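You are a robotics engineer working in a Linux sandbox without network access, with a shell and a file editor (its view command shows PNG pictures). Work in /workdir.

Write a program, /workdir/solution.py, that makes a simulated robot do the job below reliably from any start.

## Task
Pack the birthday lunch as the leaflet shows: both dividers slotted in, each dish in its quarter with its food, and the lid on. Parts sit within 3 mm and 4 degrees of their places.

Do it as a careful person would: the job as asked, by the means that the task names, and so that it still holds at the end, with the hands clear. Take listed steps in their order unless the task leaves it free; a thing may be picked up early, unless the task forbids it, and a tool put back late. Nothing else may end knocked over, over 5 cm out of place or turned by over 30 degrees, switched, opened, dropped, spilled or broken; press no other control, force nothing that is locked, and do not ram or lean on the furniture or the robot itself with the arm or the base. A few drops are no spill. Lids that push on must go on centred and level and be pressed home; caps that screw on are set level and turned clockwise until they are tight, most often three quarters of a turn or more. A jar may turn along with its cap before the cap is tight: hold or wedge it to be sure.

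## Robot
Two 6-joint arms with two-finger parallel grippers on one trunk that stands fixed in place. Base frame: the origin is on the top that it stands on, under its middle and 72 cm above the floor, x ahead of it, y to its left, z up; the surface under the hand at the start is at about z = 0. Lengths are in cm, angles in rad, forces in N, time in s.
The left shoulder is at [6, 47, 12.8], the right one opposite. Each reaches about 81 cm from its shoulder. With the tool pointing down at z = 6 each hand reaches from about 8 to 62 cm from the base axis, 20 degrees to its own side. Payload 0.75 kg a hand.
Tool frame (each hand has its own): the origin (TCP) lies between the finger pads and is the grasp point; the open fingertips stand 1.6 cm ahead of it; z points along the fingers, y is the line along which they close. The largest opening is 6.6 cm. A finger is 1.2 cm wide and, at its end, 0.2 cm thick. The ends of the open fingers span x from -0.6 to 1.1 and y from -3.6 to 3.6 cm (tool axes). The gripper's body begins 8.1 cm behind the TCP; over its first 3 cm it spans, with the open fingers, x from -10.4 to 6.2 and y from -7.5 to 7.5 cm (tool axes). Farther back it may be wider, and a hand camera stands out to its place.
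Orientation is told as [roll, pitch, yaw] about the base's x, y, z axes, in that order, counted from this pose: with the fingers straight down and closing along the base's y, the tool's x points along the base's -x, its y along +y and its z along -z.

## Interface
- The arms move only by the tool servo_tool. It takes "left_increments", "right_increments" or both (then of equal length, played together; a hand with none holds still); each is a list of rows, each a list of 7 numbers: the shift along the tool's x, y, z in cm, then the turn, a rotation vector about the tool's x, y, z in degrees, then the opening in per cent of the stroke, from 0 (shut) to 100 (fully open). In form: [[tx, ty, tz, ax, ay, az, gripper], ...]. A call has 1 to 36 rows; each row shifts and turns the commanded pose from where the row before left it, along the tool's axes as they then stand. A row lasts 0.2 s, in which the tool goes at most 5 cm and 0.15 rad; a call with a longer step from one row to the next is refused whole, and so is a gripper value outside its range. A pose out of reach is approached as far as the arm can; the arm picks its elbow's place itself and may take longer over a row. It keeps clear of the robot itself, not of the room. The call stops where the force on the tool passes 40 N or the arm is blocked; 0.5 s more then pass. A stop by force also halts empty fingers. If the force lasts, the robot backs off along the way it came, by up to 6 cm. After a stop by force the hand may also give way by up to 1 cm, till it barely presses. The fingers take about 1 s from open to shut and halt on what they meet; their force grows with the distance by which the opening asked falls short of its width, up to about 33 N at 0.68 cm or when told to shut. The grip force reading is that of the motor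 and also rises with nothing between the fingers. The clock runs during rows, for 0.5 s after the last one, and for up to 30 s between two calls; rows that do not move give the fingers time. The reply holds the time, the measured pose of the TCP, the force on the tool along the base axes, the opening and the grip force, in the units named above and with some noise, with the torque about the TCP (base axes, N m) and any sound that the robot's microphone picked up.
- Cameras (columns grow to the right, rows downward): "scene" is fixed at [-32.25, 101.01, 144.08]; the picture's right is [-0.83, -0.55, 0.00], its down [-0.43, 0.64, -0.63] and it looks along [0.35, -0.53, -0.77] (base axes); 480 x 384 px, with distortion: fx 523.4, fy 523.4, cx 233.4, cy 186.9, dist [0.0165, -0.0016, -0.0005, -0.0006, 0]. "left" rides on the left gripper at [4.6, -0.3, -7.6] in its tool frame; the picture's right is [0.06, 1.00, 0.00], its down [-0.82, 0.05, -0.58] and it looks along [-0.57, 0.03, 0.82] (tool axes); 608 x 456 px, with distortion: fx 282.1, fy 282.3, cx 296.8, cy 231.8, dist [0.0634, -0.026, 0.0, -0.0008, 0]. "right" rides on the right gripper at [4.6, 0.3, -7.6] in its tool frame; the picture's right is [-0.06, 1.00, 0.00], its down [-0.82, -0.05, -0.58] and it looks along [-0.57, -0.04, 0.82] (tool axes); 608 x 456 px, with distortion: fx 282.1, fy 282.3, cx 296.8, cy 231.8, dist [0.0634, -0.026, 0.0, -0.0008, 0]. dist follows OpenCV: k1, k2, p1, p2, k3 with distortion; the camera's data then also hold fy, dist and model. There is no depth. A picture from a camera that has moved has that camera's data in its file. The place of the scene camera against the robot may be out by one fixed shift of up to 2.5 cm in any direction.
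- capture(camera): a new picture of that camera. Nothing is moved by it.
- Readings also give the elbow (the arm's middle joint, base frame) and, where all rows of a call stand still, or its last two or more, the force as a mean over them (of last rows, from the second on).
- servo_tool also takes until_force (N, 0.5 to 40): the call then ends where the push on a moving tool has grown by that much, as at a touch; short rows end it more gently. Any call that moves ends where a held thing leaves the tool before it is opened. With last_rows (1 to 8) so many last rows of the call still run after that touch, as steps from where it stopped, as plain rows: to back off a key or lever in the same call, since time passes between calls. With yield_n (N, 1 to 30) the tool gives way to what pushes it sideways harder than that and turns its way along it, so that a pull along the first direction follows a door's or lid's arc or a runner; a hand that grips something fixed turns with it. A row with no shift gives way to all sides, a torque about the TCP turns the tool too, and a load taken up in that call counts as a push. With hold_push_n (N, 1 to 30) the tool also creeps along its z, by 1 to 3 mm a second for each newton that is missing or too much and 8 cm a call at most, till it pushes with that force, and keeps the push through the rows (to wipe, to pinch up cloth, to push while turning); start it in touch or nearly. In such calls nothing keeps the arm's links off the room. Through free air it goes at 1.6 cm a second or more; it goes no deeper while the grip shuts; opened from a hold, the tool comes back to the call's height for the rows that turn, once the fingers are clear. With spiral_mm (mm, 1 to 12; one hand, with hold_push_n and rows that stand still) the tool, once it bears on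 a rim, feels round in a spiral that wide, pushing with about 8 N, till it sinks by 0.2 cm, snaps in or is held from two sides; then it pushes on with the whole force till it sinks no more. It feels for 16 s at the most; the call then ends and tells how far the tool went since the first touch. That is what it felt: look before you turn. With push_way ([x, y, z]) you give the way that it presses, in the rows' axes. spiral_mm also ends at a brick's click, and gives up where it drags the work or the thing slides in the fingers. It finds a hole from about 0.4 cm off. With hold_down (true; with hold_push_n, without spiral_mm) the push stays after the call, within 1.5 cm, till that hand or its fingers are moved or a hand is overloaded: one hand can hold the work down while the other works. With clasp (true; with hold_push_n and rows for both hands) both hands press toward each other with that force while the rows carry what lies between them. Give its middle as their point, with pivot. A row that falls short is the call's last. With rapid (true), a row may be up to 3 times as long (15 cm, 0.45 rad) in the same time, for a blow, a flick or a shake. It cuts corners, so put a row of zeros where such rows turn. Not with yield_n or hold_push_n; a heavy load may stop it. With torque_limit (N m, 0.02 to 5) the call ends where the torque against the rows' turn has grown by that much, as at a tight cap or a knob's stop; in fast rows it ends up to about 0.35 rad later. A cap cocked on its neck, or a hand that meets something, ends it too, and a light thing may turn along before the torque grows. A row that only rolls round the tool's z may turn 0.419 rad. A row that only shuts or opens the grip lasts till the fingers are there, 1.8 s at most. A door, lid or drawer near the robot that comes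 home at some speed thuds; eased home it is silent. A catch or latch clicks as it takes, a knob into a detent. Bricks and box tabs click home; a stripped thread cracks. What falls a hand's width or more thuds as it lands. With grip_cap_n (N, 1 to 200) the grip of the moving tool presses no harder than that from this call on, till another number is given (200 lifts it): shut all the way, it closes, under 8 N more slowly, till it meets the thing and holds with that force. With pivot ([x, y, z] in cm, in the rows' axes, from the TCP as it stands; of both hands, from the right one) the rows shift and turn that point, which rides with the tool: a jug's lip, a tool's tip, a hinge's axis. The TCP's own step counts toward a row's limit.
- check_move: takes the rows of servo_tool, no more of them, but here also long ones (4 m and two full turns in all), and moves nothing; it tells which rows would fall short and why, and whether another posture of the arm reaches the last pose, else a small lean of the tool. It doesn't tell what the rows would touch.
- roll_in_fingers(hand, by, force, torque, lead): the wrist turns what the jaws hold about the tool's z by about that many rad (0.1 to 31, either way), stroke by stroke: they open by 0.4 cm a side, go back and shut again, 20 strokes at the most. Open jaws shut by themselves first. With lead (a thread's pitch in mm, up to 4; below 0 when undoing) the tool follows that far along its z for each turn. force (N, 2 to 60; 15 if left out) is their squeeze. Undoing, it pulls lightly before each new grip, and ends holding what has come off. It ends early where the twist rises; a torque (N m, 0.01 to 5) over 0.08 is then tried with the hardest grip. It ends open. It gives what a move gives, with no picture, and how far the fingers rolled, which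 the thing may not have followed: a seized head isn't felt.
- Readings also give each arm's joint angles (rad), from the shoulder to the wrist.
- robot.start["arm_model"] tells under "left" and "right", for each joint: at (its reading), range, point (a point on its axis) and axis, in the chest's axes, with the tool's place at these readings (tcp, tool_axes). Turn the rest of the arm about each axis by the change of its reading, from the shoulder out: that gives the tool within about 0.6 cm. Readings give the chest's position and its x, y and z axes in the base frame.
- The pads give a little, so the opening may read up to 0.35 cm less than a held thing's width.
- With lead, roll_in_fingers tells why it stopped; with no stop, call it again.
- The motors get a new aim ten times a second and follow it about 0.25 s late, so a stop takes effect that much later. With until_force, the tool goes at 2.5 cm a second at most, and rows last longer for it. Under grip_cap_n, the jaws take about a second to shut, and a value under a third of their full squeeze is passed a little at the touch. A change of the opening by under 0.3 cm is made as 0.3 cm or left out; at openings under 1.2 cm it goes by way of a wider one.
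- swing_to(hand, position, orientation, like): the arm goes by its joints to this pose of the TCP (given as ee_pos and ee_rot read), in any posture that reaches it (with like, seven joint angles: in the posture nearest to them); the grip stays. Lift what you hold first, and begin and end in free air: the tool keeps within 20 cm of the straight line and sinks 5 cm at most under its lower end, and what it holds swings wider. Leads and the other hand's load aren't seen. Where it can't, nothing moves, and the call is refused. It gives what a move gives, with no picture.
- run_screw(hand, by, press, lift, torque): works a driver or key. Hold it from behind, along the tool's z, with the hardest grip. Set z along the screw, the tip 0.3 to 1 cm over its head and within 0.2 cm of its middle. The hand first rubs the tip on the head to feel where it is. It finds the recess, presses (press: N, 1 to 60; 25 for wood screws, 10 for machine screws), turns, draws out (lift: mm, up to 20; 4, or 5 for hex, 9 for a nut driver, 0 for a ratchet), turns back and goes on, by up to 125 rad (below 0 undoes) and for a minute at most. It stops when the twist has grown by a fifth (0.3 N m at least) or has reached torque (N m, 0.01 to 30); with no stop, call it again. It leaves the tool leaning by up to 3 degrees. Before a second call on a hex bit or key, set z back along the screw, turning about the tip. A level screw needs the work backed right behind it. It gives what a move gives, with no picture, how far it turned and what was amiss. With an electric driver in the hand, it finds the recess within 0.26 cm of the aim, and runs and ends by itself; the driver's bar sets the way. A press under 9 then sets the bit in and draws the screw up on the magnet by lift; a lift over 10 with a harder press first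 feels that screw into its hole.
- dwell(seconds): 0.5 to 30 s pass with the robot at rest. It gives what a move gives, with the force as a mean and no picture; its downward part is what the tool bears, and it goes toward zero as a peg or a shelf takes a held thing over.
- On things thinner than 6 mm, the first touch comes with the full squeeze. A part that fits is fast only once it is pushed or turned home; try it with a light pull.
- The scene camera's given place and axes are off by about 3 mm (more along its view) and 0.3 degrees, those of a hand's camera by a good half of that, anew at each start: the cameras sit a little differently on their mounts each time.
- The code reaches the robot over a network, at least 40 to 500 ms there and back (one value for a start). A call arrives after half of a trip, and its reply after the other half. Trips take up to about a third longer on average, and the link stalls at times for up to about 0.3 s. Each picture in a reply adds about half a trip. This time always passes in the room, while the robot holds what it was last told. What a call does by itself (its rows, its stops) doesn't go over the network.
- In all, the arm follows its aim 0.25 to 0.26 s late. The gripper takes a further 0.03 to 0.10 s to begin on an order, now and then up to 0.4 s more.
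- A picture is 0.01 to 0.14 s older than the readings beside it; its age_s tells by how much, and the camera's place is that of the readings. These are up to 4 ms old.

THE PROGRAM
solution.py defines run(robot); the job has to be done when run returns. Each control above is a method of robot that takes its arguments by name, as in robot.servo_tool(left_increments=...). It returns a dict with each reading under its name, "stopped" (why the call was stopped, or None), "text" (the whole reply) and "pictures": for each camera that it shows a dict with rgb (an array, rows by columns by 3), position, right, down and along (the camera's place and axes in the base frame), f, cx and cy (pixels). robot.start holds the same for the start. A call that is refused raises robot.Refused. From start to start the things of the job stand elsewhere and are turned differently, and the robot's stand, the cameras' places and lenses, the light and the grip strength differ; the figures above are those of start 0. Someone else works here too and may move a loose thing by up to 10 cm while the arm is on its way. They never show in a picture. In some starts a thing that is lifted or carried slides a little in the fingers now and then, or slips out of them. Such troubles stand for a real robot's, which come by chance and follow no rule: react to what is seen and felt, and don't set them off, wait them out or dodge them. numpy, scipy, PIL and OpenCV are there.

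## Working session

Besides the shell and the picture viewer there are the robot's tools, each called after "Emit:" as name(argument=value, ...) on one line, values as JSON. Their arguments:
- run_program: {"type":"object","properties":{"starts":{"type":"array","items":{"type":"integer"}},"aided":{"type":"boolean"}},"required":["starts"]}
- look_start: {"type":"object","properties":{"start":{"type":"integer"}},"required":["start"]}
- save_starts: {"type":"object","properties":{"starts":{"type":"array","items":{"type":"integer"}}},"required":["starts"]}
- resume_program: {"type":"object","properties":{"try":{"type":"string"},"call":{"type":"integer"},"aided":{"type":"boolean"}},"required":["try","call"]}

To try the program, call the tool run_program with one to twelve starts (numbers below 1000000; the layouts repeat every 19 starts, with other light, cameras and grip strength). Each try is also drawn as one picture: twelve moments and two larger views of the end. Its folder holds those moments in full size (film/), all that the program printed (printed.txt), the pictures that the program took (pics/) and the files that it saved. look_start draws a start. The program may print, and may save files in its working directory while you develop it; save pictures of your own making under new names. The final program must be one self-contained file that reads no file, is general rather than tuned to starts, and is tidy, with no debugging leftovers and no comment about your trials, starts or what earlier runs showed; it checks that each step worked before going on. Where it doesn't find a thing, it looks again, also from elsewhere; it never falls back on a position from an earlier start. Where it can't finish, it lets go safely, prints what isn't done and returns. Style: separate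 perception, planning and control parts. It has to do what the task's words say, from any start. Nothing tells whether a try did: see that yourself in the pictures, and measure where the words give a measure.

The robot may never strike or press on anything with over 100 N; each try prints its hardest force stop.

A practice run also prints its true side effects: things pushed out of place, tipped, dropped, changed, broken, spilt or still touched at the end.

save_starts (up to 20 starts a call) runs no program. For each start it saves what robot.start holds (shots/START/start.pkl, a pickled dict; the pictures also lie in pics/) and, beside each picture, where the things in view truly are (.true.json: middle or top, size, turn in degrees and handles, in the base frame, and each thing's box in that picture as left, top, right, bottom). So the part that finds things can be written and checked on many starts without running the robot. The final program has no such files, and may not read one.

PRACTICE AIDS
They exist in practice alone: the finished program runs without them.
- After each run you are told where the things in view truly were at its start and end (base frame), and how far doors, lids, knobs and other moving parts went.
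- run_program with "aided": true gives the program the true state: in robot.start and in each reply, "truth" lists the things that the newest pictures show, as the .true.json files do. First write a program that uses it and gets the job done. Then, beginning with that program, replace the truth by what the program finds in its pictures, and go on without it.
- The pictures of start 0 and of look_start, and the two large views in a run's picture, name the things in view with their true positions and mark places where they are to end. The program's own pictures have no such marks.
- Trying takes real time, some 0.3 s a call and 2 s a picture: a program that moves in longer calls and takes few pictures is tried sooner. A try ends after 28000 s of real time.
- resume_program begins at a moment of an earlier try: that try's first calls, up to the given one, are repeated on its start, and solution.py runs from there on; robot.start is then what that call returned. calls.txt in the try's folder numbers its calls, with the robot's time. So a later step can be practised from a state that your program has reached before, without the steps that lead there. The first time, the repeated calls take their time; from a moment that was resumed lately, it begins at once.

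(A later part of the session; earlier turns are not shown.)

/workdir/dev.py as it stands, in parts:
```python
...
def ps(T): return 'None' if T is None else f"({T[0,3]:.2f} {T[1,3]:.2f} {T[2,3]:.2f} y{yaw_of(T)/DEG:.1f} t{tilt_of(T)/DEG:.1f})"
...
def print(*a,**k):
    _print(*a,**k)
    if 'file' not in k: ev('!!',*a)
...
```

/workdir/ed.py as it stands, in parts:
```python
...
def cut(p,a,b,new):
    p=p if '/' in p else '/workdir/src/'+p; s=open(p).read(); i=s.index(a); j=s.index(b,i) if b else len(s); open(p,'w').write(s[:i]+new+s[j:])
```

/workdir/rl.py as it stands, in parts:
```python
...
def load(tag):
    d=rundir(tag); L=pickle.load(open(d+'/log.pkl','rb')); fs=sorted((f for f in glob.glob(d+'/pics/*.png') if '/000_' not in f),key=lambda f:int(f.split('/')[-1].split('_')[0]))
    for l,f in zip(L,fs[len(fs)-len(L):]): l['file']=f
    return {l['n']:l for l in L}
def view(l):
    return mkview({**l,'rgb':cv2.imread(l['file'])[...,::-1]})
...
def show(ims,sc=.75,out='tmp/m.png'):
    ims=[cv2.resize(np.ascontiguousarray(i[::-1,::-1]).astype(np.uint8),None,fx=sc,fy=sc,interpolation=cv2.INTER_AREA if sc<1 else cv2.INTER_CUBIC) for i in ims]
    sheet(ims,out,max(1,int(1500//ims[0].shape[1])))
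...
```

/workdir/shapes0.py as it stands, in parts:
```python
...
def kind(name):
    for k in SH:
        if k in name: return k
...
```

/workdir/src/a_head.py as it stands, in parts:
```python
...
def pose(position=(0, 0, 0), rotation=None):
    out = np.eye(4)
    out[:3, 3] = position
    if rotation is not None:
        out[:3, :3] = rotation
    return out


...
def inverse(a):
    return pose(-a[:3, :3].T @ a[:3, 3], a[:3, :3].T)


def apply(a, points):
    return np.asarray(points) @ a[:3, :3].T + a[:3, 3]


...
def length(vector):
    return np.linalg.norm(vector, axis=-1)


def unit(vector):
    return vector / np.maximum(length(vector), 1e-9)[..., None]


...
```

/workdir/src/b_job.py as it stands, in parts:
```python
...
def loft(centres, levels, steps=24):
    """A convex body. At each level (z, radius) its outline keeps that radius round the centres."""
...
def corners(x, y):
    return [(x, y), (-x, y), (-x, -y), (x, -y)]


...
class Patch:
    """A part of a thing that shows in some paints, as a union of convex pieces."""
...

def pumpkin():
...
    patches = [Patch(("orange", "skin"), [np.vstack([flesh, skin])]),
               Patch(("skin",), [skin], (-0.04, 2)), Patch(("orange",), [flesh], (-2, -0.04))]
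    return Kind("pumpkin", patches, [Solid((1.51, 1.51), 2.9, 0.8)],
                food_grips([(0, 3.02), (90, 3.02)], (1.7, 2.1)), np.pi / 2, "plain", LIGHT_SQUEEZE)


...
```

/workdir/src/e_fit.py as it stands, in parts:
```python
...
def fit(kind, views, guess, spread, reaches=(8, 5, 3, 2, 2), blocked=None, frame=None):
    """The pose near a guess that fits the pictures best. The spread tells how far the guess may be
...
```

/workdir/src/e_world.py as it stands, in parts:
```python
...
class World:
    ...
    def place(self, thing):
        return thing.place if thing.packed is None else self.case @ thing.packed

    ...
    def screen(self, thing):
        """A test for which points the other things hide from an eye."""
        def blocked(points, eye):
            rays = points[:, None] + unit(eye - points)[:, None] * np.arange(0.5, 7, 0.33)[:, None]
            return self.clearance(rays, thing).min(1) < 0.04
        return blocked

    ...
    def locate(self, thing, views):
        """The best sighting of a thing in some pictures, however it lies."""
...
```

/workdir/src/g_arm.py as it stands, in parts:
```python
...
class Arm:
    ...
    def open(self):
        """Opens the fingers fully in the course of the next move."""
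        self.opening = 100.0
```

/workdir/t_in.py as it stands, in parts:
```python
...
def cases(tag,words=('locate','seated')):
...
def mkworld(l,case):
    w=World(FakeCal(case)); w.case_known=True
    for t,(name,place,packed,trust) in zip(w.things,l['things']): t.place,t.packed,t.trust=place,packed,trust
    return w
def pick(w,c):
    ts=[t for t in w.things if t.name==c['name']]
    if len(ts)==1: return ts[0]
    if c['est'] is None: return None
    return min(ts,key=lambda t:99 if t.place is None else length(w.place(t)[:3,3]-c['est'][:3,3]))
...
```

```bash
cd /workdir && cat rl.py t_in.py dev.py sm.py ed.py; cat tmp/pk.py; ls runs | tail -40
```

```text
from t_spot import *
def rundir(tag): return sorted(glob.glob(f'/workdir/runs/*{tag}'))[-1]
def load(tag):
    d=rundir(tag); L=pickle.load(open(d+'/log.pkl','rb')); fs=sorted((f for f in glob.glob(d+'/pics/*.png') if '/000_' not in f),key=lambda f:int(f.split('/')[-1].split('_')[0]))
    for l,f in zip(L,fs[len(fs)-len(L):]): l['file']=f
    return {l['n']:l for l in L}
def view(l):
    return mkview({**l,'rgb':cv2.imread(l['file'])[...,::-1]})
def ps(T): return 'None' if T is None else f"({T[0,3]:.2f} {T[1,3]:.2f} {T[2,3]:.2f} y{yaw_of(T)/DEG:.1f} t{tilt_of(T)/DEG:.1f})"
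def show(ims,sc=.75,out='tmp/m.png'):
    ims=[cv2.resize(np.ascontiguousarray(i[::-1,::-1]).astype(np.uint8),None,fx=sc,fy=sc,interpolation=cv2.INTER_AREA if sc<1 else cv2.INTER_CUBIC) for i in ims]
    sheet(ims,out,max(1,int(1500//ims[0].shape[1])))
def dots(im,px,col,r=1):
    for p in px: cv2.circle(im,(int(p[0]*8),int(p[1]*8)),int(8*r),col,-1,16,3)
if __name__=='__main__':
    L=load(sys.argv[1]); show([view(L[n]).rgb for n in eval(sys.argv[2])],float(sys.argv[3]) if len(sys.argv)>3 else .75)
# offline evaluation of in-case / on-board sightings against truth
from rl import *
import re
def tpose(t):
    return flat_pose(t['centre'][0],t['centre'][1],t['foot_top_z'][0],t['yaw']*DEG)
def cases(tag,words=('locate','seated')):
    L=load(tag); ns=sorted(L); out=[]
    for line in open(rundir(tag)+'/events.txt'):
        m=re.match(r'(\d+) (locate|seated) (.*) [lr] (None|[\d.]+/[\d.]+ \((\S+) (\S+) (\S+) y(\S+) t(\S+)\))',line)
        if not m or m[2] not in words or int(m[1]) not in L: continue
        i=ns.index(int(m[1])); l=L[ns[i]]
        est=None if m[4]=='None' else flat_pose(*map(float,m.group(5,6,7)),float(m[8])*DEG)
        out.append(dict(n=ns[i],name=m[3],ls=[L[ns[i-1]],l],est=est,case=L[ns[min(i+1,len(ns)-1)]]['case'],how=m[2]))
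    return out
def truth_of(c,near):
    ts=[t for l in c['ls'][::-1] for t in l['truth']]
    tc=[t for t in ts if 'lunch case' in t['name']]; tt=[t for t in ts if t['name']==NAMES[c['name']]]
    if not tt: return None,None
    return tpose(min(tt,key=lambda t:length(np.array(t['centre'])-near[:3,3]))), tpose(tc[0]) if tc else None
class FakeCal:
    kinematics={}
    def __init__(s,case): s.case=case
def mkworld(l,case):
    w=World(FakeCal(case)); w.case_known=True
    for t,(name,place,packed,trust) in zip(w.things,l['things']): t.place,t.packed,t.trust=place,packed,trust
    return w
def pick(w,c):
    ts=[t for t in w.things if t.name==c['name']]
    if len(ts)==1: return ts[0]
    if c['est'] is None: return None
    return min(ts,key=lambda t:99 if t.place is None else length(w.place(t)[:3,3]-c['est'][:3,3]))
def evaluate(tags,names=None,incase=True,quiet=False):
    from collections import defaultdict
    R=defaultdict(list)
    for tag in tags:
        for c in cases(tag):
            if names and not any(n in c['name'] for n in names): continue
            w=mkworld(c['ls'][1],c['case']); t=pick(w,c)
            if t is None or t.place is None or (t.packed is not None)!=incase: continue
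            vs=[view(l) for l in c['ls']]
            s=w.locate_seated(t,vs) if c['how']=='seated' else w.locate(t,vs)
            if s is None: print(tag,c['n'],c['name'],None); continue
            T,C=truth_of(c,s.place)
            if T is None or C is None and incase: continue
            if incase:
                if abs(wrap(yaw_of(C)-yaw_of(c['case'])))>2: C=C@flat_pose(0,0,0,np.pi)
                a,b=inverse(c['case'])@s.place,inverse(C)@T
            else: a,b=s.place,T
            e=np.r_[a[:3,3]-b[:3,3],wrap(yaw_of(a)-yaw_of(b),t.kind.period or 1e-9)/DEG,tilt_of(a)/DEG,s.score,s.seen]
            R[tag,c['name']].append(e)
            if not quiet: print(tag,c['n'],c['name'],e)
    for k,v in R.items(): print(k[0][-7:],k[1].ljust(13),len(v),'mean',np.mean(v,0),'sd',np.std(v,0)[:4],'min',np.min(v,0)[5].round(2))
def overlay(v,kind,T,reach=3,blocked=None):
    im=v.rgb.astype(np.uint8).copy()
    for pa in kind.patches:
        P,nm,off,tr,_,_,_=patch_edges(v,T,pa,reach,blocked); px=v.project(P)
        dots(im,px[(tr>0)&(abs(off)<1)],(0,255,255),.6); dots(im,px[(tr>0)&(abs(off)>=1)],(255,255,0),.6); dots(im,px[tr==0],(255,0,255),.6)
    return im


# ---------------- development wrapper
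import pickle,time,traceback
np.set_printoptions(precision=2,suppress=True,linewidth=200)
NAMES={'long divider':'long divider','short divider':'short divider','blue dish':'blue oblong dish','green dish':'green oblong dish','white dish':'white round dish','pink dish':'pink round dish','salmon':'grilled salmon piece','omelette':'omelette slice','pumpkin':'simmered pumpkin piece','rice':'moulded rice','lid':'lacquer lid'}
LOG=[]; EV=open('events.txt','w')
class Proxy:
    def __init__(s,robot): s.r=robot; s.start=robot.start; s.Refused=robot.Refused; s.n=0; s.f=open('texts.txt','w'); s.truth=None; s.t=0
    def __getattr__(s,name):
        def call(**k):
            out=getattr(s.r,name)(**k); s.n+=1; s.t=out.get('time',s.t)
            if out.get('truth'): s.truth=out['truth']
            lines=[l for l in out['text'].split('\n') if not l.startswith(('left_','right_','chest','time'))]
            h='left' if 'left_increments' in k or k.get('hand')=='left' or k.get('camera')=='left' else 'right'
            s.f.write(f"{s.n} {name} {h} t={out.get('time')} pos={out.get(h+'_ee_pos')} F={out.get(h+'_ft_force')} w={out.get(h+'_grip_width')} ff={out.get(h+'_finger_force')} | {' '.join(lines)[:400]}\n"); s.f.flush()
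            return out
        return call
def ev(*a): print(PX.n,*a,file=EV,flush=True)
def ps(T): return 'None' if T is None else f"({T[0,3]:.2f} {T[1,3]:.2f} {T[2,3]:.2f} y{yaw_of(T)/DEG:.1f} t{tilt_of(T)/DEG:.1f})"
def tru(thing,near):
    c=[t for t in PX.truth or [] if t['name']==NAMES[thing.name]]
    if not c or near is None: return ''
    t=min(c,key=lambda t:length(np.array(t['centre'])-near[:3,3])); return f"true({t['centre'][0]} {t['centre'][1]} {t['foot_top_z'][0]} y{t['yaw']} t{t['tilt']})"
def wrapm(cls,name,after):
    f=getattr(cls,name)
    def g(self,*a,**k):
        r=f(self,*a,**k); after(self,r,*a,**k); return r
    setattr(cls,name,g)
def _look(self,v):
    LOG.append(dict(n=PX.n,hand=v.hand,q=v.q,f=v.focal,c=v.centre,dist=v.dist,width=v.width,view=v,truth=PX.truth,case=PK.world.case.copy(),load=PK.load and PK.load.thing.name,held=PK.load and PK.load.held,
      things=[(t.name,t.place,t.packed,t.trust) for t in PK.world.things]))
    if len(LOG)>14: _strip(LOG[-15])
def _strip(l):
    v=l.pop('view',None)
    if v is not None: l.update(tool=v.tool.copy(),mount=v.mount.copy())
wrapm(Arm,'look',_look)
wrapm(World,'register',lambda s,r,v:ev('  rim',r,ps(s.case)) if not r or VERBOSE else None)
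wrapm(World,'locate',lambda s,r,t,vs:ev('locate',t.name,vs[0].hand[0],r and f"{r.score:.2f}/{r.seen:.2f} {ps(r.place)} {tru(t,r.place)}"))
wrapm(World,'locate_seated',lambda s,r,t,vs:ev('seated',t.name,vs[0].hand[0],r and f"{r.score:.2f}/{r.seen:.2f} {ps(r.place)} {tru(t,r.place)}"))
wrapm(Packer,'press_home',lambda s,r,p,v:ev('  pressed',ps(s.arm.tool@s.load.resting),s.arm.reading[s.arm.hand+'_ft_force'],s.arm.reading['stopped']))
_cf=World.confirm
def _confirm(s,t,v,d):
    a=s.place(t); r=_cf(s,t,v,d); ev('  confirm',f'{r.score:.2f}/{r.seen:.2f}',(step_between(a,t.place)*[1,1,1,57.3,57.3,57.3])[[0,1,2,5]])
World.confirm=_confirm
_st=Packer.steady
def _steady(s,p,**k):
    n=PX.n; r=_st(s,p,**k)
    if not r or k.get('tries',10)>=10: ev('  steady',r,PX.n-n,step_between(p,s.arm.tool@s.load.resting)*[1,1,1,57.3,57.3,57.3])
Packer.steady=_steady
wrapm(Packer,'is_home',lambda s,r,t,lim:t.packed is not None and ev('  home',r,s.world.miss(t)*[1,1,57.3,57.3],ps(t.packed)))
wrapm(Packer,'take',lambda s,r,t,l:ev('  took',l.hand[0],'goal' if l.to_goal else 'relay',f"cost {l.cost:.1f} pitch {np.degrees(np.arccos(min(1,-l.hold[2,2]))):.0f} w {s.arm.width}"))
_sih=seen_in_hand
def seen_in_hand(kind,view,held,*a,**k):
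    r=_sih(kind,view,held,*a,**k); h,sc=r; m=pose(kind.middle); ev('  inhand','SLID' if sc else 'firm',step_between(held@m,h@m)*[1,1,1,57.3,57.3,57.3],tru(PK.load.thing,view.tool@h),ps(view.tool@h) if PX.truth else ''); return r
_print=print
def print(*a,**k):
    _print(*a,**k)
    if 'file' not in k: ev('!!',*a)
wrapm(Packer,'let_go',lambda s,r:ev('  leads',s.arm.hand[0],*np.round((s.arm.leads-Arm.LEADS)*1e3).astype(int)))
VERBOSE=False
def main(pk):
    try: pk.work(); _print('packed')
    except Trouble as e: print('STOPPED',e)
    finally: pk.finish()
def run(robot):
    global PX,PK
    PX=Proxy(robot)
    if 'left' not in robot.start.get('pictures',{}) or 'right' not in robot.start['pictures']:
        st={**robot.start,**robot.dwell(seconds=0.5)}; st['pictures']={h:robot.capture(camera=h)['pictures'][h] for h in SIDES}; PX.start=st
    PK=Packer(PX)
    try: main(PK)
    except Exception: _print(traceback.format_exc()[-900:]); ev(traceback.format_exc())
    finally:
        for l in LOG: _strip(l)
        pickle.dump(LOG,open('log.pkl','wb')); _print('calls',PX.n,'t',PX.t)
# compact summary of runs: sm.py <run prefix> [full]
import sys,glob,re
for d in sorted(glob.glob(f'/workdir/runs/{sys.argv[1]}*')):
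    ev=open(d+'/events.txt').read().split('\n'); out=[]; last=None; seq=''
    for l in ev:
        m=re.match(r'(\d+) (locate|seated) (.*?) [lr] ',l)
        if m and m[3]!=last: last=m[3]; seq+=f" |{m[1]} {last.split()[0][:5]} "
        m=re.match(r'\d+ +took (\w) (\w+)',l)
        if m: seq+=m[1].upper() if m[2]=='goal' else m[1]
        m=re.match(r'\d+ +home (\w+) \[(.*?)\]',l)
        if m: v=[float(x) for x in m[2].split()]; seq+=f"{'' if m[1]=='True' else 'x'}({100*v[0]:.0f}{','+format(v[2],'.1f') if v[2]>1.5 else ''})"
        if 'SLID' in l: seq+='~'
        if '!!' in l or 'Error' in l: out.append(l[:150]); seq+='!'
    print(d.split('/')[-1],seq); print('   '+'\n   '.join(out[:12])) if out else None
def sub(p,*pairs):
    p=p if '/' in p else '/workdir/src/'+p; s=open(p).read()
    for a,b in zip(pairs[::2],pairs[1::2]):
        assert a in s,(p,a); s=s.replace(a,b)
    open(p,'w').write(s)
def cut(p,a,b,new):
    p=p if '/' in p else '/workdir/src/'+p; s=open(p).read(); i=s.index(a); j=s.index(b,i) if b else len(s); open(p,'w').write(s[:i]+new+s[j:])
from rl import *
def lying_cases():
    L=load('030_start60'); k=K['simmered pumpkin piece']; out=[]
    for a,b in ((507,509),(532,534),(569,571)):
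        vs=[view(L[a]),view(L[b])]
        t=[t for t in L[a]['truth'] if 'pump' in t['name']][0]
        up=flat_pose(*spot(k,vs[0],LYING_LEVEL)[1 if a==569 else 0][1][:2,3],t['foot_top_z'][0],t['yaw']*DEG)
        r=max((fit(k,vs[:1],s,(1,1,.3,.15,.15,.3),(10,6,4,3)) for s in other_attitudes(k,up)),key=lambda s:s.score)
        f=fit(k,vs,r.place,(1,1,.5,.15,.15,.3),(14,9,6,4,3,2,2)); T=f.place
        R=T[:3,:3]; z=unit(R[:,2]*[1,1,0]); j=np.abs(R[2,:2]).argmax(); R=np.c_[UP,np.cross(z,UP),z]
        m=apply(T,k.middle); m[2]=t['foot_top_z'][0]+1.51; T=pose(m,R)@pose(-k.middle)
        out.append((vs,T))
    return out
def overlay(k,cs,sc=2.6):
    ims=[]
    for vs,T in cs:
        T=fit(k,vs,T,(.3,.3,.01,.003,.003,.03),(8,5,3,2)).place
        for v in vs:
            p=v.project(apply(T,k.middle[None]))[0].astype(int); p=np.clip(p,70,[538,386])
            im=cv2.resize(v.rgb[p[1]-70:p[1]+70,p[0]-70:p[0]+70].astype(np.uint8),None,fx=sc,fy=sc,interpolation=cv2.INTER_CUBIC)
            for pa,col in zip(k.patches,((0,0,255),(255,0,255),(255,255,255))):
                px=silhouette(v,T,pa.pieces,4)[1]; dots(im,(px-p+70+.5)*sc-.5,col,1.2)
            ims.append(im)
    show(ims,1)
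if __name__=='__main__':
    cs=lying_cases(); pickle.dump([T for _,T in cs],open('tmp/lying.pkl','wb')); overlay(K['simmered pumpkin piece'],cs)
023_start12
023_start13
023_start5
023_start9
024_start38
024_start39
024_start40
024_start41
024_start42
024_start44
024_start45
024_start46
024_start52
024_start53
024_start54
024_start55
025_start42
025_start45
025_start55
026_start42
027_start56
027_start57
027_start58
027_start60
027_start61
027_start63
027_start65
027_start66
027_start68
027_start69
027_start70
027_start72
028_start56
029_start56
030_start56
030_start57
030_start59
030_start60
030_start62
030_start72
```

```bash
cd /workdir && cat > tmp/e.py <<'EOF'
from ed import *
cut('b_job.py','def pumpkin():','    patches = [Patch(("orange", "skin")','''def pumpkin():
    centres = corners(0.72, 0.72)
    skin = np.vstack([loft(centres, [(2.28, 0.81), (2.64, 0.78)]), loft([(0, 0)], [(2.82, 1.24), (2.9, 0.5)], 12)])
    flesh = loft(centres, [(0, 0.55), (0.3, 0.81), (2.28, 0.81)])
''')
EOF
./py tmp/e.py; cat t_spot.py | head -30; cat py; cat > tmp/t.py <<'EOF'
from t_in import *
import time
for tag,ns in (('030_start60',None),('030_start72',None),('027_start69',None),('030_start59',None)):
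    for c in cases(tag):
        if c['name']!='pumpkin': continue
        w=mkworld(c['ls'][1],c['case']); t=pick(w,c); t.carries=1
        vs=[view(l) for l in c['ls']]; t0=time.time()
        s=w.locate(t,vs)
        tr=[x for l in c['ls'] for x in l['truth'] if 'pump' in x['name']]
        print(tag,c['n'],'old',ps(c['est']),'new',s and (ps(s.place),round(s.score,2),apply(s.place,t.kind.middle),s.place[:3,2]), tr and (tr[0]['centre'],tr[0]['tilt'],tr[0]['yaw']),round(time.time()-t0,1))
EOF
./py tmp/t.py
```

```text
from crops import *
import glob,time
TH=leaflet_steps()
NAMES={'long divider':'long divider','short divider':'short divider','blue dish':'blue oblong dish','green dish':'green oblong dish','white dish':'white round dish','pink dish':'pink round dish','salmon':'grilled salmon piece','omelette':'omelette slice','pumpkin':'simmered pumpkin piece','rice':'moulded rice','lid':'lacquer lid'}
K={NAMES[t.name]:t.kind for t in TH}; K['lacquer lunch case']=CASE
if __name__=='__main__':
  from collections import defaultdict
  good=defaultdict(list); bad=defaultdict(list); t0=time.time(); nv=0
  for d in sorted(glob.glob('runs/009_*')):
    if d.endswith('22'): continue
    tr,L=pickle.load(open(d+'/log.pkl','rb'))
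    for i,l in enumerate(L):
        if l['tag']!='survey': continue
        v=mkview(l); nv+=1
        for n,k in K.items():
            lev=0.8 if 'divider' in n else 0 if 'lac' in n else .6
            ts=[t for t in l['truth'] if t['name']==n] or [t for t in tr.values() if t['name']==n]
            for s,T in spot(k,v,lev,3):
                if s<.2: continue
                f=fit(k,[v],T,(1,1,.4,.03,.03,.3),(6,4,3,2,2))
                e=min(length(T[:2,3]-t['centre'][:2]) for t in ts); e2=min(length(f.place[:2,3]-t['centre'][:2]) for t in ts)
                (good if min(e,e2)<1.5 else bad)[n].append((s,f.score,f.seen,e2,int(d[-2:]),i,*f.place[:2,3]))
  print('per view',(time.time()-t0)/nv)
  for n in K:
    g=np.array(good[n]); b=np.array(bad[n]).reshape(-1,8)
    print(n,len(g),'spot',np.percentile(g[:,0],[0,25,50]),'fit',np.percentile(g[:,1],[0,25,50]),'err',np.percentile(g[:,3],[50,90,100]),'| bad',len(b)); 
    for r in b[np.argsort(-b[:,0]*b[:,1])[:2]]: print('     ',r)
#!/bin/bash
cd /workdir; PYTHONPATH=/workdir:$PYTHONPATH exec python "$@"
030_start60 509 old (38.94 46.35 0.00 y-11.6 t0.0) new ('(38.66 44.97 1.44 y168.4 t89.6)', np.float64(0.83), array([38.95, 46.39,  1.45]), array([0.2 , 0.98, 0.01])) ([38.3, 46.8, 1.5], 90, -11.0) 1.4
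030_start60 534 old (30.79 -7.49 1.01 y85.2 t0.0) new ('(32.21 -7.63 2.53 y118.2 t89.7)', np.float64(0.78), array([30.77, -7.5 ,  2.54]), array([-1. ,  0.1,  0. ])) ([30.8, -7.4, 2.5], 90, 85.0) 2.3
030_start60 571 old (32.23 -7.60 2.95 y56.5 t0.0) new ('(32.26 -7.62 2.51 y-95.4 t90.1)', np.float64(0.79), array([30.82, -7.49,  2.51]), array([-1.  ,  0.09, -0.  ])) ([30.8, -7.4, 2.5], 90, 85.0) 2.2
030_start60 613 old (11.67 17.51 0.00 y0.0 t0.0) new ('(11.67 17.51 -0.00 y0.1 t0.0)', np.float64(0.78), array([11.67, 17.51,  1.45]), array([-0., -0.,  1.])) ([11.3, 17.3, 1.5], 0, -89.0) 0.4
030_start60 651 old (30.92 -7.49 1.00 y-5.1 t0.0) new ('(30.92 -7.49 1.00 y-5.0 t0.0)', np.float64(0.73), array([30.92, -7.49,  2.45]), array([-0.,  0.,  1.])) ([30.9, -7.4, 2.5], 0, 175.0) 2.1
030_start60 717 old (31.09 -7.45 1.00 y19.6 t0.0) new ('(31.10 -7.46 1.00 y19.4 t0.0)', np.float64(0.69), array([31.1 , -7.46,  2.45]), array([-0., -0.,  1.])) ([31.1, -7.3, 2.5], 0, 110.0) 2.2
030_start60 744 old (30.88 -7.53 1.00 y-5.7 t0.0) new ('(30.88 -7.53 1.00 y-5.3 t0.0)', np.float64(0.68), array([30.88, -7.53,  2.45]), array([-0., -0.,  1.])) ([30.9, -7.4, 2.5], 0, 85.0) 2.0
030_start60 780 old (30.89 -7.55 1.00 y-5.3 t0.0) new ('(30.89 -7.54 1.00 y-5.0 t0.0)', np.float64(0.68), array([30.89, -7.54,  2.45]), array([-0., -0.,  1.])) ([30.9, -7.4, 2.5], 0, 85.0) 2.2
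030_start72 461 old None new None ([34.0, 42.7, 1.5], 90, -9.0) 1.5
030_start72 465 old None new None ([34.0, 42.7, 1.5], 90, -9.0) 0.4
030_start72 469 old None new None ([34.0, 42.7, 1.5], 90, -9.0) 0.9
030_start72 473 old None new None ([34.0, 42.7, 1.5], 90, -9.0) 0.9
030_start72 477 old (34.29 42.23 0.80 y-8.8 t0.0) new None ([34.0, 42.7, 1.5], 90, -9.0) 0.4
030_start72 481 old (34.08 41.01 1.81 y-128.7 t0.0) new ('(34.08 41.02 1.43 y117.0 t89.5)', np.float64(0.87), array([34.32, 42.45,  1.44]), array([0.16, 0.99, 0.01])) ([34.0, 42.7, 1.5], 90, -9.0) 1.3
030_start72 496 old (34.23 42.71 2.00 y90.4 t0.0) new ('(33.98 41.04 1.44 y170.2 t88.7)', np.float64(0.54), array([34.23, 42.47,  1.47]), array([0.17, 0.99, 0.02])) ([34.0, 42.7, 1.5], 90, -9.0) 1.3
030_start72 500 old (34.23 42.69 1.81 y-39.5 t0.0) new ('(34.23 42.71 1.48 y72.3 t87.3)', np.float64(0.75), array([34.48, 44.14,  1.55]), array([0.17, 0.98, 0.05])) ([34.1, 44.4, 1.5], 90, -10.0) 0.5
030_start72 539 old (30.99 -13.19 1.00 y-4.2 t0.0) new ('(31.00 -13.18 1.00 y-94.1 t0.0)', np.float64(0.78), array([ 31.  , -13.18,   2.45]), array([-0.,  0.,  1.])) ([30.9, -12.9, 2.5], 0, 176.0) 2.3
030_start72 607 old (31.02 -12.87 1.00 y22.3 t0.0) new ('(31.01 -12.87 1.00 y22.5 t0.0)', np.float64(0.79), array([ 31.01, -12.87,   2.45]), array([-0., -0.,  1.])) ([30.9, -12.7, 2.5], 0, 113.0) 0.5
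030_start72 637 old (30.91 -12.95 1.00 y-3.5 t0.0) new ('(30.91 -12.94 1.00 y-3.3 t0.0)', np.float64(0.77), array([ 30.91, -12.94,   2.45]), array([-0., -0.,  1.])) ([30.8, -12.7, 2.5], 0, 87.0) 2.0
030_start72 673 old (30.92 -12.94 1.00 y-3.2 t0.0) new ('(30.92 -12.93 1.00 y-3.4 t0.0)', np.float64(0.77), array([ 30.92, -12.93,   2.45]), array([-0., -0.,  1.])) ([30.8, -12.7, 2.5], 0, 87.0) 1.8
027_start69 495 old (32.62 40.16 0.59 y47.3 t0.0) new ('(32.61 40.19 0.43 y47.8 t18.9)', np.float64(0.8), array([32.66, 40.66,  1.8 ]), array([0.03, 0.32, 0.95])) ([32.6, 40.6, 1.9], 21, 48.0) 0.3
027_start69 510 old (30.78 31.32 0.92 y32.0 t0.0) new None ([32.8, 40.5, 9.3], 21, 48.0) 1.8
027_start69 514 old (31.62 31.20 0.80 y28.2 t0.0) new ('(31.65 31.21 0.02 y28.1 t0.0)', np.float64(0.69), array([31.65, 31.21,  1.47]), array([ 0., -0.,  1.])) ([31.7, 31.1, 2.3], 0, 28.0) 1.4
027_start69 529 old (31.58 29.59 0.67 y27.0 t0.0) new None ([31.7, 31.1, 8.7], 0, 27.0) 1.9
027_start69 533 old (30.98 28.92 0.80 y28.6 t0.0) new ('(30.98 28.92 0.80 y28.3 t0.0)', np.float64(0.58), array([30.98, 28.92,  2.25]), array([-0., -0.,  1.])) ([31.0, 28.8, 2.3], 0, 29.0) 1.8
027_start69 556 old (11.39 -4.92 0.00 y-30.3 t0.0) new ('(11.39 -4.93 -0.00 y59.8 t0.0)', np.float64(0.81), array([11.39, -4.93,  1.45]), array([-0., -0.,  1.])) ([11.5, -5.0, 1.5], 0, 60.0) 0.5
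027_start69 583 old (32.41 -11.09 1.00 y-179.3 t0.0) new ('(32.40 -11.10 1.00 y0.4 t0.0)', np.float64(0.73), array([ 32.4 , -11.1 ,   2.45]), array([-0., -0.,  1.])) ([32.5, -11.2, 2.5], 0, -90.0) 2.0
027_start69 609 old (32.48 -11.09 1.00 y0.5 t0.0) new ('(32.48 -11.10 1.00 y0.6 t0.0)', np.float64(0.72), array([ 32.48, -11.1 ,   2.45]), array([ 0., -0.,  1.])) ([32.5, -11.2, 2.5], 0, -90.0) 2.2
027_start69 646 old (32.50 -11.09 1.00 y0.2 t0.0) new ('(32.49 -11.10 1.00 y0.3 t0.0)', np.float64(0.72), array([ 32.49, -11.1 ,   2.45]), array([-0., -0.,  1.])) ([32.5, -11.2, 2.5], 0, -90.0) 2.1
030_start59 561 old (35.87 35.73 0.80 y-39.3 t0.0) new ('(35.89 35.73 0.02 y50.6 t0.0)', np.float64(0.71), array([35.89, 35.73,  1.47]), array([0., 0., 1.])) ([36.5, 35.7, 2.3], 0, 51.0) 1.5
030_start59 583 old (11.51 -0.06 0.01 y0.4 t0.0) new ('(11.51 -0.06 -0.00 y0.2 t0.0)', np.float64(0.81), array([11.51, -0.06,  1.45]), array([-0.,  0.,  1.])) ([11.9, 0.1, 1.5], 0, 90.0) 0.4
030_start59 612 old (30.73 -12.61 1.00 y-2.5 t0.0) new ('(30.73 -12.61 1.00 y-2.6 t0.0)', np.float64(0.7), array([ 30.73, -12.61,   2.45]), array([-0.,  0.,  1.])) ([31.0, -12.5, 2.5], 0, 87.0) 1.4
030_start59 648 old (30.72 -12.62 1.00 y-2.2 t0.0) new ('(30.72 -12.62 1.00 y-2.4 t0.0)', np.float64(0.74), array([ 30.72, -12.62,   2.45]), array([-0., -0.,  1.])) ([31.0, -12.5, 2.5], 0, 87.0) 1.9
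```

```bash
cd /workdir && grep -n "pumpkin" runs/030_start72/events.txt | head -20; ./py rl.py 030_start72 "[459,461,463,465,475,477]" .6
```

```text
138:461 locate pumpkin l None
139:465 locate pumpkin r None
140:469 locate pumpkin l None
141:473 locate pumpkin r None
142:477 locate pumpkin l 0.52/1.00 (34.29 42.23 0.80 y-8.8 t0.0) true(34.0 42.7 0.0 y-9.0 t90)
143:481 locate pumpkin l 0.59/1.00 (34.08 41.01 1.81 y-128.7 t90.8) true(34.0 42.7 0.0 y-9.0 t90)
146:492 !! pumpkin: the left arm stopped: stopped in row 5 (left hand): the held thing left the tool; the commanded pose is now the measured one
147:493 !! The pumpkin slipped out of the fingers.
148:496 locate pumpkin l 0.63/1.00 (34.23 42.71 2.00 y90.4 t86.1) true(34.1 44.4 0.0 y-10.0 t90)
149:500 locate pumpkin l 0.53/1.00 (34.23 42.69 1.81 y-39.5 t90.6) true(34.1 44.4 0.0 y-10.0 t90)
159:539 locate pumpkin l 0.76/1.00 (30.99 -13.19 1.00 y-4.2 t0.0) true(30.9 -12.9 1.0 y176.0 t0)
188:607 locate pumpkin r 0.76/0.97 (31.02 -12.87 1.00 y22.3 t0.0) true(30.9 -12.7 1.0 y113.0 t0)
198:637 locate pumpkin r 0.73/0.96 (30.91 -12.95 1.00 y-3.5 t0.0) true(30.8 -12.7 1.0 y87.0 t0)
216:673 locate pumpkin r 0.75/0.99 (30.92 -12.94 1.00 y-3.2 t0.0) true(30.8 -12.7 1.0 y87.0 t0)Traceback (most recent call last):
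  File "/workdir/rl.py", line 16, in <module>
    L=load(sys.argv[1]); show([view(L[n]).rgb for n in eval(sys.argv[2])],float(sys.argv[3]) if len(sys.argv)>3 else .75)
                                    ~^^^
KeyError: 463
```

View /workdir/tmp/m.png

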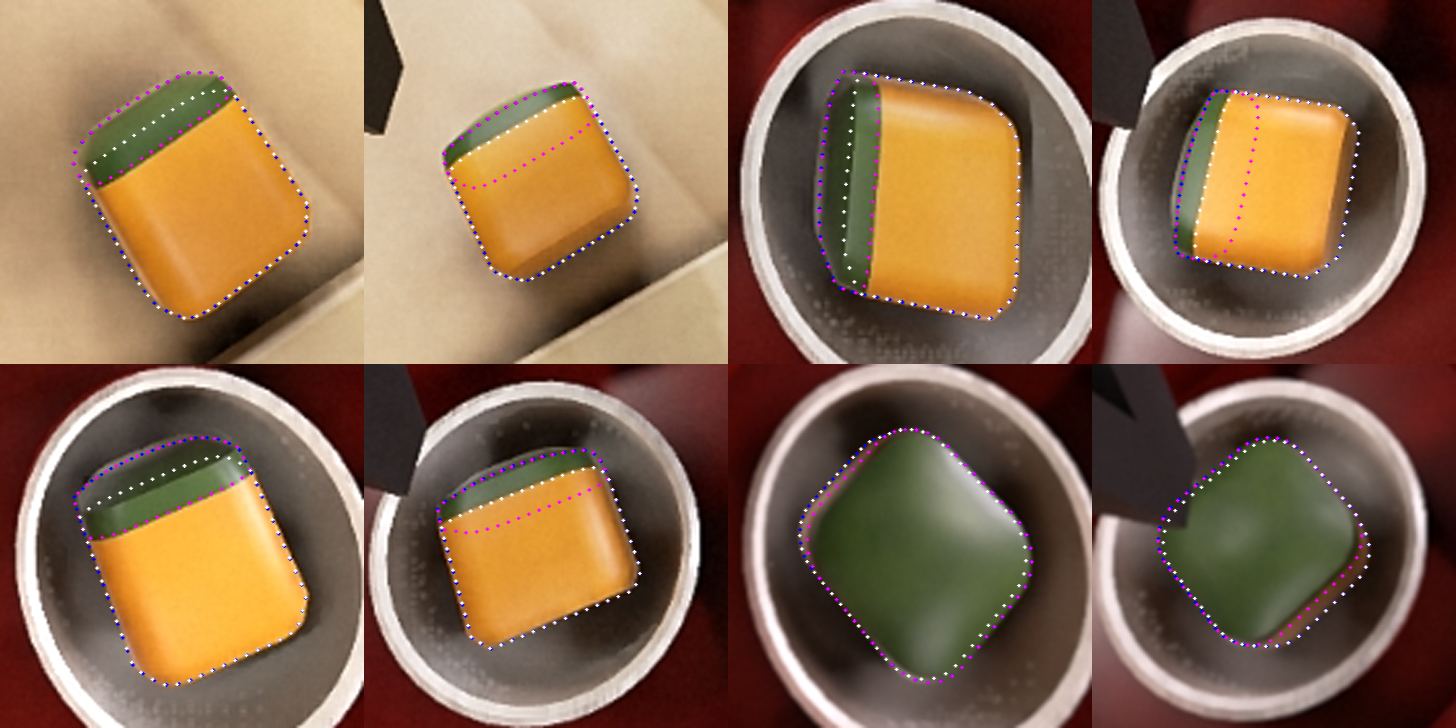

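```bash
cd /workdir && cat > tmp/t.py <<'EOF'
import glob,re,numpy as np
from collections import defaultdict
R=defaultdict(list);C=defaultdict(list)
for d in sorted(glob.glob('runs/027*')+glob.glob('runs/030*')):
    ev=open(d+'/events.txt').read().split('\n'); last=None
    for i,l in enumerate(ev):
        m=re.match(r'(\d+) (locate|seated) (.*?) [lr] ([\d.]+)/([\d.]+)',l)
        if m:
            last=m[3]; lastscore=float(m[4])
            inc=i+1<len(ev) and 'home' in ev[i+1]
            R[m[3],inc].append((float(m[4]),float(m[5]),d[-11:],int(m[1])))
        m=re.match(r'(\d+) +confirm ([\d.]+)/',l)
        if m: C[last].append((float(m[2]),lastscore))
for k,v in sorted(R.items()):
    s=np.array([x[0] for x in v]); print(k,len(v),np.percentile(s,[0,5,25,50,100]).round(2),'seen',np.percentile([x[1] for x in v],[0,5,50]).round(2),[x for x in sorted(v)[:2]])
for k,v in C.items():
    v=np.array(v); print('confirm',k,len(v),np.percentile(v[:,0],[0,5,25,50]).round(2),np.percentile(v[:,0]/v[:,1],[0,5,50]).round(2))
EOF
./py tmp/t.py; sed -n 30,50p runs/030_start57/events.txt
```

```text
('blue dish', False) 25 [0.76 0.79 0.83 0.86 0.92] seen [0.47 0.77 0.81] [(0.76, 0.47, '027_start70', 354), (0.79, 0.92, '027_start72', 333)]
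('blue dish', True) 53 [0.74 0.78 0.8  0.83 0.9 ] seen [0.76 0.77 0.83] [(0.74, 0.76, '030_start59', 391), (0.77, 0.79, '027_start61', 312)]
('green dish', False) 31 [0.62 0.68 0.71 0.78 0.95] seen [0.74 0.76 0.87] [(0.62, 0.9, '027_start70', 272), (0.67, 0.78, '030_start59', 278)]
('green dish', True) 50 [0.79 0.83 0.87 0.91 0.94] seen [0.77 0.77 0.86] [(0.79, 0.89, '030_start60', 756), (0.83, 0.89, '030_start56', 288)]
('lid', False) 22 [0.66 0.68 0.71 0.72 0.75] seen [0.54 0.69 0.71] [(0.66, 0.7, '027_start68', 578), (0.68, 0.54, '030_start60', 794)]
('lid', True) 18 [0.69 0.69 0.74 0.75 0.82] seen [0.68 0.68 0.73] [(0.69, 0.7, '030_start60', 826), (0.69, 0.71, '027_start60', 952)]
('long divider', False) 27 [0.55 0.67 0.71 0.74 0.8 ] seen [0.36 0.77 0.99] [(0.55, 1.0, '027_start56', 80), (0.67, 0.96, '027_start69', 39)]
('long divider', True) 18 [0.74 0.74 0.76 0.82 0.89] seen [0.96 0.97 0.98] [(0.74, 1.0, '027_start56', 114), (0.74, 1.0, '030_start62', 66)]
('omelette', False) 61 [0.78 0.81 0.88 0.93 0.99] seen [0.79 0.94 1.  ] [(0.78, 0.99, '027_start58', 293), (0.8, 0.96, '030_start60', 362)]
('omelette', True) 111 [0.7  0.75 0.81 0.86 0.93] seen [0.93 0.94 0.97] [(0.7, 0.98, '030_start60', 701), (0.71, 0.99, '030_start60', 764)]
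('pink dish', False) 19 [0.5  0.72 0.85 0.88 0.96] seen [0.82 0.82 0.85] [(0.5, 0.82, '027_start61', 134), (0.75, 0.93, '030_start56', 108)]
('pink dish', True) 45 [0.74 0.89 0.92 0.94 0.97] seen [0.81 0.82 0.87] [(0.74, 0.83, '027_start61', 180), (0.81, 0.83, '027_start61', 156)]
('pumpkin', False) 45 [0.5  0.54 0.65 0.71 0.89] seen [0.78 0.95 1.  ] [(0.5, 1.0, '030_start60', 509), (0.52, 1.0, '030_start72', 477)]
('pumpkin', True) 54 [0.46 0.61 0.68 0.71 0.77] seen [0.92 0.93 0.96] [(0.46, 1.0, '030_start60', 534), (0.54, 1.0, '030_start60', 571)]
('rice', False) 21 [0.74 0.79 0.82 0.83 0.87] seen [0.94 0.95 0.98] [(0.74, 1.0, '027_start61', 514), (0.79, 0.98, '030_start59', 535)]
('rice', True) 47 [0.81 0.82 0.84 0.86 0.89] seen [0.93 0.94 0.96] [(0.81, 0.94, '030_start62', 611), (0.82, 0.94, '027_start68', 570)]
('salmon', False) 22 [0.54 0.75 0.89 0.92 0.96] seen [0.89 0.89 0.95] [(0.54, 0.94, '027_start61', 447), (0.75, 1.0, '027_start72', 583)]
('salmon', True) 54 [0.62 0.7  0.8  0.85 0.93] seen [0.86 0.87 0.94] [(0.62, 0.97, '027_start56', 724), (0.63, 1.0, '030_start56', 534)]
('short divider', False) 25 [0.54 0.56 0.69 0.73 0.89] seen [0.62 0.74 0.98] [(0.54, 0.74, '027_start61', 86), (0.54, 0.78, '030_start59', 109)]
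('short divider', True) 18 [0.66 0.66 0.68 0.7  0.73] seen [0.78 0.79 0.98] [(0.66, 0.97, '027_start63', 101), (0.66, 0.97, '027_start70', 158)]
('white dish', False) 41 [0.55 0.78 0.88 0.92 0.99] seen [0.55 0.78 0.86] [(0.55, 0.78, '030_start56', 190), (0.74, 0.75, '027_start61', 184)]
('white dish', True) 43 [0.84 0.87 0.95 0.97 0.99] seen [0.83 0.84 0.88] [(0.84, 0.87, '030_start62', 586), (0.87, 0.87, '030_start62', 197)]
confirm long divider 42 [0.5  0.61 0.73 0.82] [0.78 0.91 1.11]
confirm short divider 36 [0.49 0.51 0.58 0.63] [0.72 0.73 0.88]
confirm pink dish 44 [0.48 0.68 0.81 0.85] [0.79 0.86 0.96]
confirm white dish 68 [0.41 0.69 0.82 0.88] [0.53 0.77 0.96]
confirm green dish 64 [0.59 0.66 0.76 0.84] [0.84 0.91 1.02]
confirm blue dish 64 [0.67 0.71 0.8  0.86] [0.74 0.87 1.01]
confirm omelette 158 [0.65 0.78 0.85 0.9 ] [0.76 0.9  1.  ]
confirm salmon 66 [0.37 0.68 0.8  0.89] [0.69 0.79 0.99]
confirm rice 48 [0.61 0.69 0.77 0.82] [0.73 0.82 0.97]
confirm pumpkin 92 [0.48 0.6  0.68 0.73] [0.84 0.9  1.03]
confirm lid 40 [0.65 0.67 0.71 0.74] [0.88 0.93 1.03]
134   inhand firm [ 0.01 -0.   -0.06 -0.12 -0.07 -0.02] true(28.1 -1.9 7.0 y161.0 t1) (28.04 -1.71 7.14 y-88.0 t0.1)
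138   inhand firm [ 0.01  0.   -0.02 -0.14  0.03 -0.01] true(22.3 2.3 2.7 y161.0 t1) (22.20 2.33 2.81 y-87.4 t0.3)
143   steady True 4 [ 0.04 -0.03 -0.04  0.08  0.14  0.19]
145   leads l [-1 -1 -3  2 -1 -3] [ 4  0  4 -1  1  5]
149 locate pink dish l 0.91/0.83 (22.28 2.13 0.61 y-86.7 t0.0) true(22.4 2.0 0.6 y161.0 t0)
149   home True [0.11 0.01 0.   0.02] (-5.71 -4.69 0.61 y0.9 t0.0)
153 locate white dish l 0.87/0.86 (34.97 33.31 0.82 y5.6 t0.0) true(35.4 33.1 0.8 y-102.0 t0)
155 !! white dish: the white dish is no longer where it was
160 locate white dish l 0.83/0.85 (34.96 33.31 0.82 y-1.2 t0.0) true(35.4 33.1 0.8 y-102.0 t0)
162 !! white dish: the white dish is no longer where it was
166 locate white dish l 0.88/0.86 (34.99 33.29 0.82 y-0.3 t0.0) true(35.4 33.1 0.8 y-102.0 t0)
168   confirm 0.68/1.00 [ 0.01 -0.23  0.04 -0.05]
173   confirm 0.65/1.00 [-0.03 -0.01  0.09  0.02]
176   took l goal cost 3.6 pitch 25 w 5.57
177   inhand firm [-0.21  0.01  0.01 -0.02  0.22  0.09] true(35.5 33.1 7.0 y-103.0 t1) (34.98 32.81 7.32 y-0.7 t0.5)
179   inhand firm [ 0.2  -0.01 -0.11 -0.01 -0.44  0.05] true(31.8 -5.0 10.0 y-25.0 t1) (31.94 -4.93 10.16 y76.9 t0.1)
183   inhand firm [ 0.02  0.   -0.07 -0.06 -0.16  0.23] true(31.8 -9.3 3.0 y-25.0 t1) (32.02 -9.17 3.20 y77.5 t0.1)
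186   steady True 2 [ 0.02 -0.06 -0.05 -0.61 -0.09  0.07]
188   leads l [ 2  1  4 -3 -4  1] [ 5 -3  7 -1 -8  3]
194 locate white dish l 0.98/0.94 (32.09 -9.02 0.61 y77.0 t0.0) true(32.0 -9.2 0.6 y-25.0 t0)
194   home True [0.14 0.01 0.   0.03] (5.76 4.59 0.61 y164.7 t0.0)
```

```bash
cd /workdir && ./py - <<'EOF'
from rl import *
L=load('030_start57'); print([n for n in L if 140<n<185])
show([view(L[n]).rgb for n in L if 146<n<172][:8],.6)
EOF
```

```text
[147, 149, 151, 153, 155, 158, 160, 162, 164, 166, 168, 173, 177, 179, 183]
```

View /workdir/tmp/m.png

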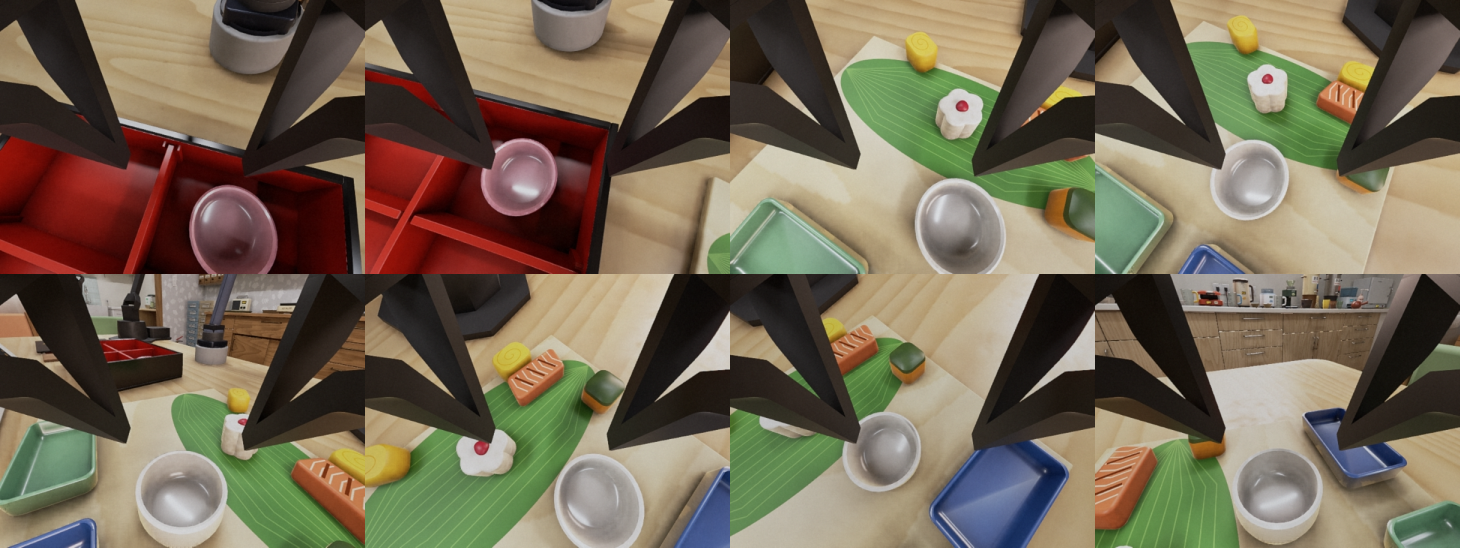

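```bash
cd /workdir && cat > tmp/t.py <<'EOF'
from t_in import *
import glob
def variants(k,paint):
    rim = loft([(0, 0)], [(2.8, 2.985)], 48)
    out={'rim':k}
    for r,z in ((2.6,0.5),(2.7,0.6),(2.75,0.9)):
        body=loft([(0,0)],[(0,r-0.5),(z,r),(2.8,2.985)],48)
        out[f'body{r}']=replace(k,patches=[Patch((paint,),[body])])
    return out
from collections import defaultdict
R=defaultdict(list)
for d in sorted(glob.glob('runs/030*')+glob.glob('runs/027*')[:6]):
    tag=d[5:]; L=load(tag); ev=open(d+'/events.txt').read().split('\n'); last=None
    for l in ev:
        m=re.match(r'(\d+) (locate|seated) (.*?) [lr] ',l)
        if m: last=m[3]
        m=re.match(r'(\d+) +(confirm|!! white dish: the white dish is no)',l)
        if m and last in('white dish','pink dish') and int(m[1]) in L:
            lg=L[int(m[1])]; w=mkworld(lg,lg['case']); t=[t for t in w.things if t.name==last][0]
            if t.place is None or t.packed is not None: continue
            v=view(lg); pl=t.place; sl=unit(apply(inverse(pl),v.eye)-2*t.kind.middle)[2]
            row=[]
            for n,k in variants(t.kind,last.split()[0]).items():
                s=fit(k,[v],pl,(.6,.6,.03,.005,.005,.07),(14,8,5,3,2,2),w.screen(t),pl@pose(k.middle))
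                row+= [s.score, length(s.place[:2,3]-pl[:2,3])]
            R[last].append([sl,*row])
for k,v in R.items():
    v=np.array(sorted(v)); print(k); print(v[:12]); print('mean',v.mean(0),'steep',v[v[:,0]>.85].mean(0))
EOF
./py tmp/t.py
```

```text
pink dish
[[0.75 0.88 0.05 0.65 0.05 0.62 0.06 0.6  0.04]
 [0.76 0.53 0.29 0.63 0.02 0.61 0.02 0.61 0.02]
 [0.78 0.84 0.02 0.59 0.01 0.59 0.02 0.57 0.11]
 [0.84 0.88 0.06 0.6  0.06 0.64 0.04 0.57 0.06]
 [0.85 0.86 0.11 0.63 0.11 0.38 0.39 0.43 0.3 ]
 [0.86 0.86 0.17 0.66 0.18 0.65 0.18 0.66 0.19]
 [0.91 0.63 0.04 0.63 0.04 0.6  0.06 0.59 0.06]
 [0.91 0.81 0.03 0.81 0.03 0.8  0.04 0.79 0.04]
 [0.91 0.81 0.04 0.81 0.04 0.78 0.06 0.77 0.06]
 [0.91 0.81 0.02 0.81 0.02 0.78 0.03 0.78 0.03]
 [0.91 0.81 0.04 0.81 0.04 0.79 0.04 0.77 0.04]
 [0.92 0.78 0.02 0.78 0.02 0.79 0.02 0.78 0.02]]
mean [0.9  0.78 0.06 0.74 0.05 0.72 0.06 0.71 0.06] steep [0.93 0.78 0.05 0.77 0.05 0.76 0.05 0.76 0.05]
white dish
[[0.7  0.65 0.03 0.49 0.09 0.58 0.04 0.42 0.14]
 [0.75 0.78 0.01 0.54 0.02 0.54 0.03 0.53 0.02]
 [0.76 0.78 0.04 0.55 0.04 0.55 0.04 0.52 0.04]
 [0.81 0.29 0.28 0.4  0.13 0.5  0.23 0.42 0.13]
 [0.81 0.68 0.23 0.57 0.15 0.63 0.19 0.6  0.15]
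 [0.82 0.24 0.28 0.56 0.24 0.65 0.2  0.59 0.17]
 [0.82 0.7  0.04 0.64 0.09 0.54 0.07 0.6  0.06]
 [0.85 0.77 0.13 0.59 0.14 0.53 0.07 0.54 0.15]
 [0.85 0.82 0.08 0.63 0.09 0.57 0.03 0.59 0.1 ]
 [0.9  0.88 0.11 0.79 0.12 0.72 0.15 0.74 0.14]
 [0.91 0.95 0.01 0.95 0.01 0.89 0.01 0.88 0.01]
 [0.91 0.8  0.03 0.8  0.03 0.73 0.03 0.73 0.03]]
mean [0.91 0.8  0.06 0.78 0.06 0.78 0.06 0.77 0.06] steep [0.93 0.84 0.05 0.83 0.05 0.81 0.05 0.81 0.05]
```

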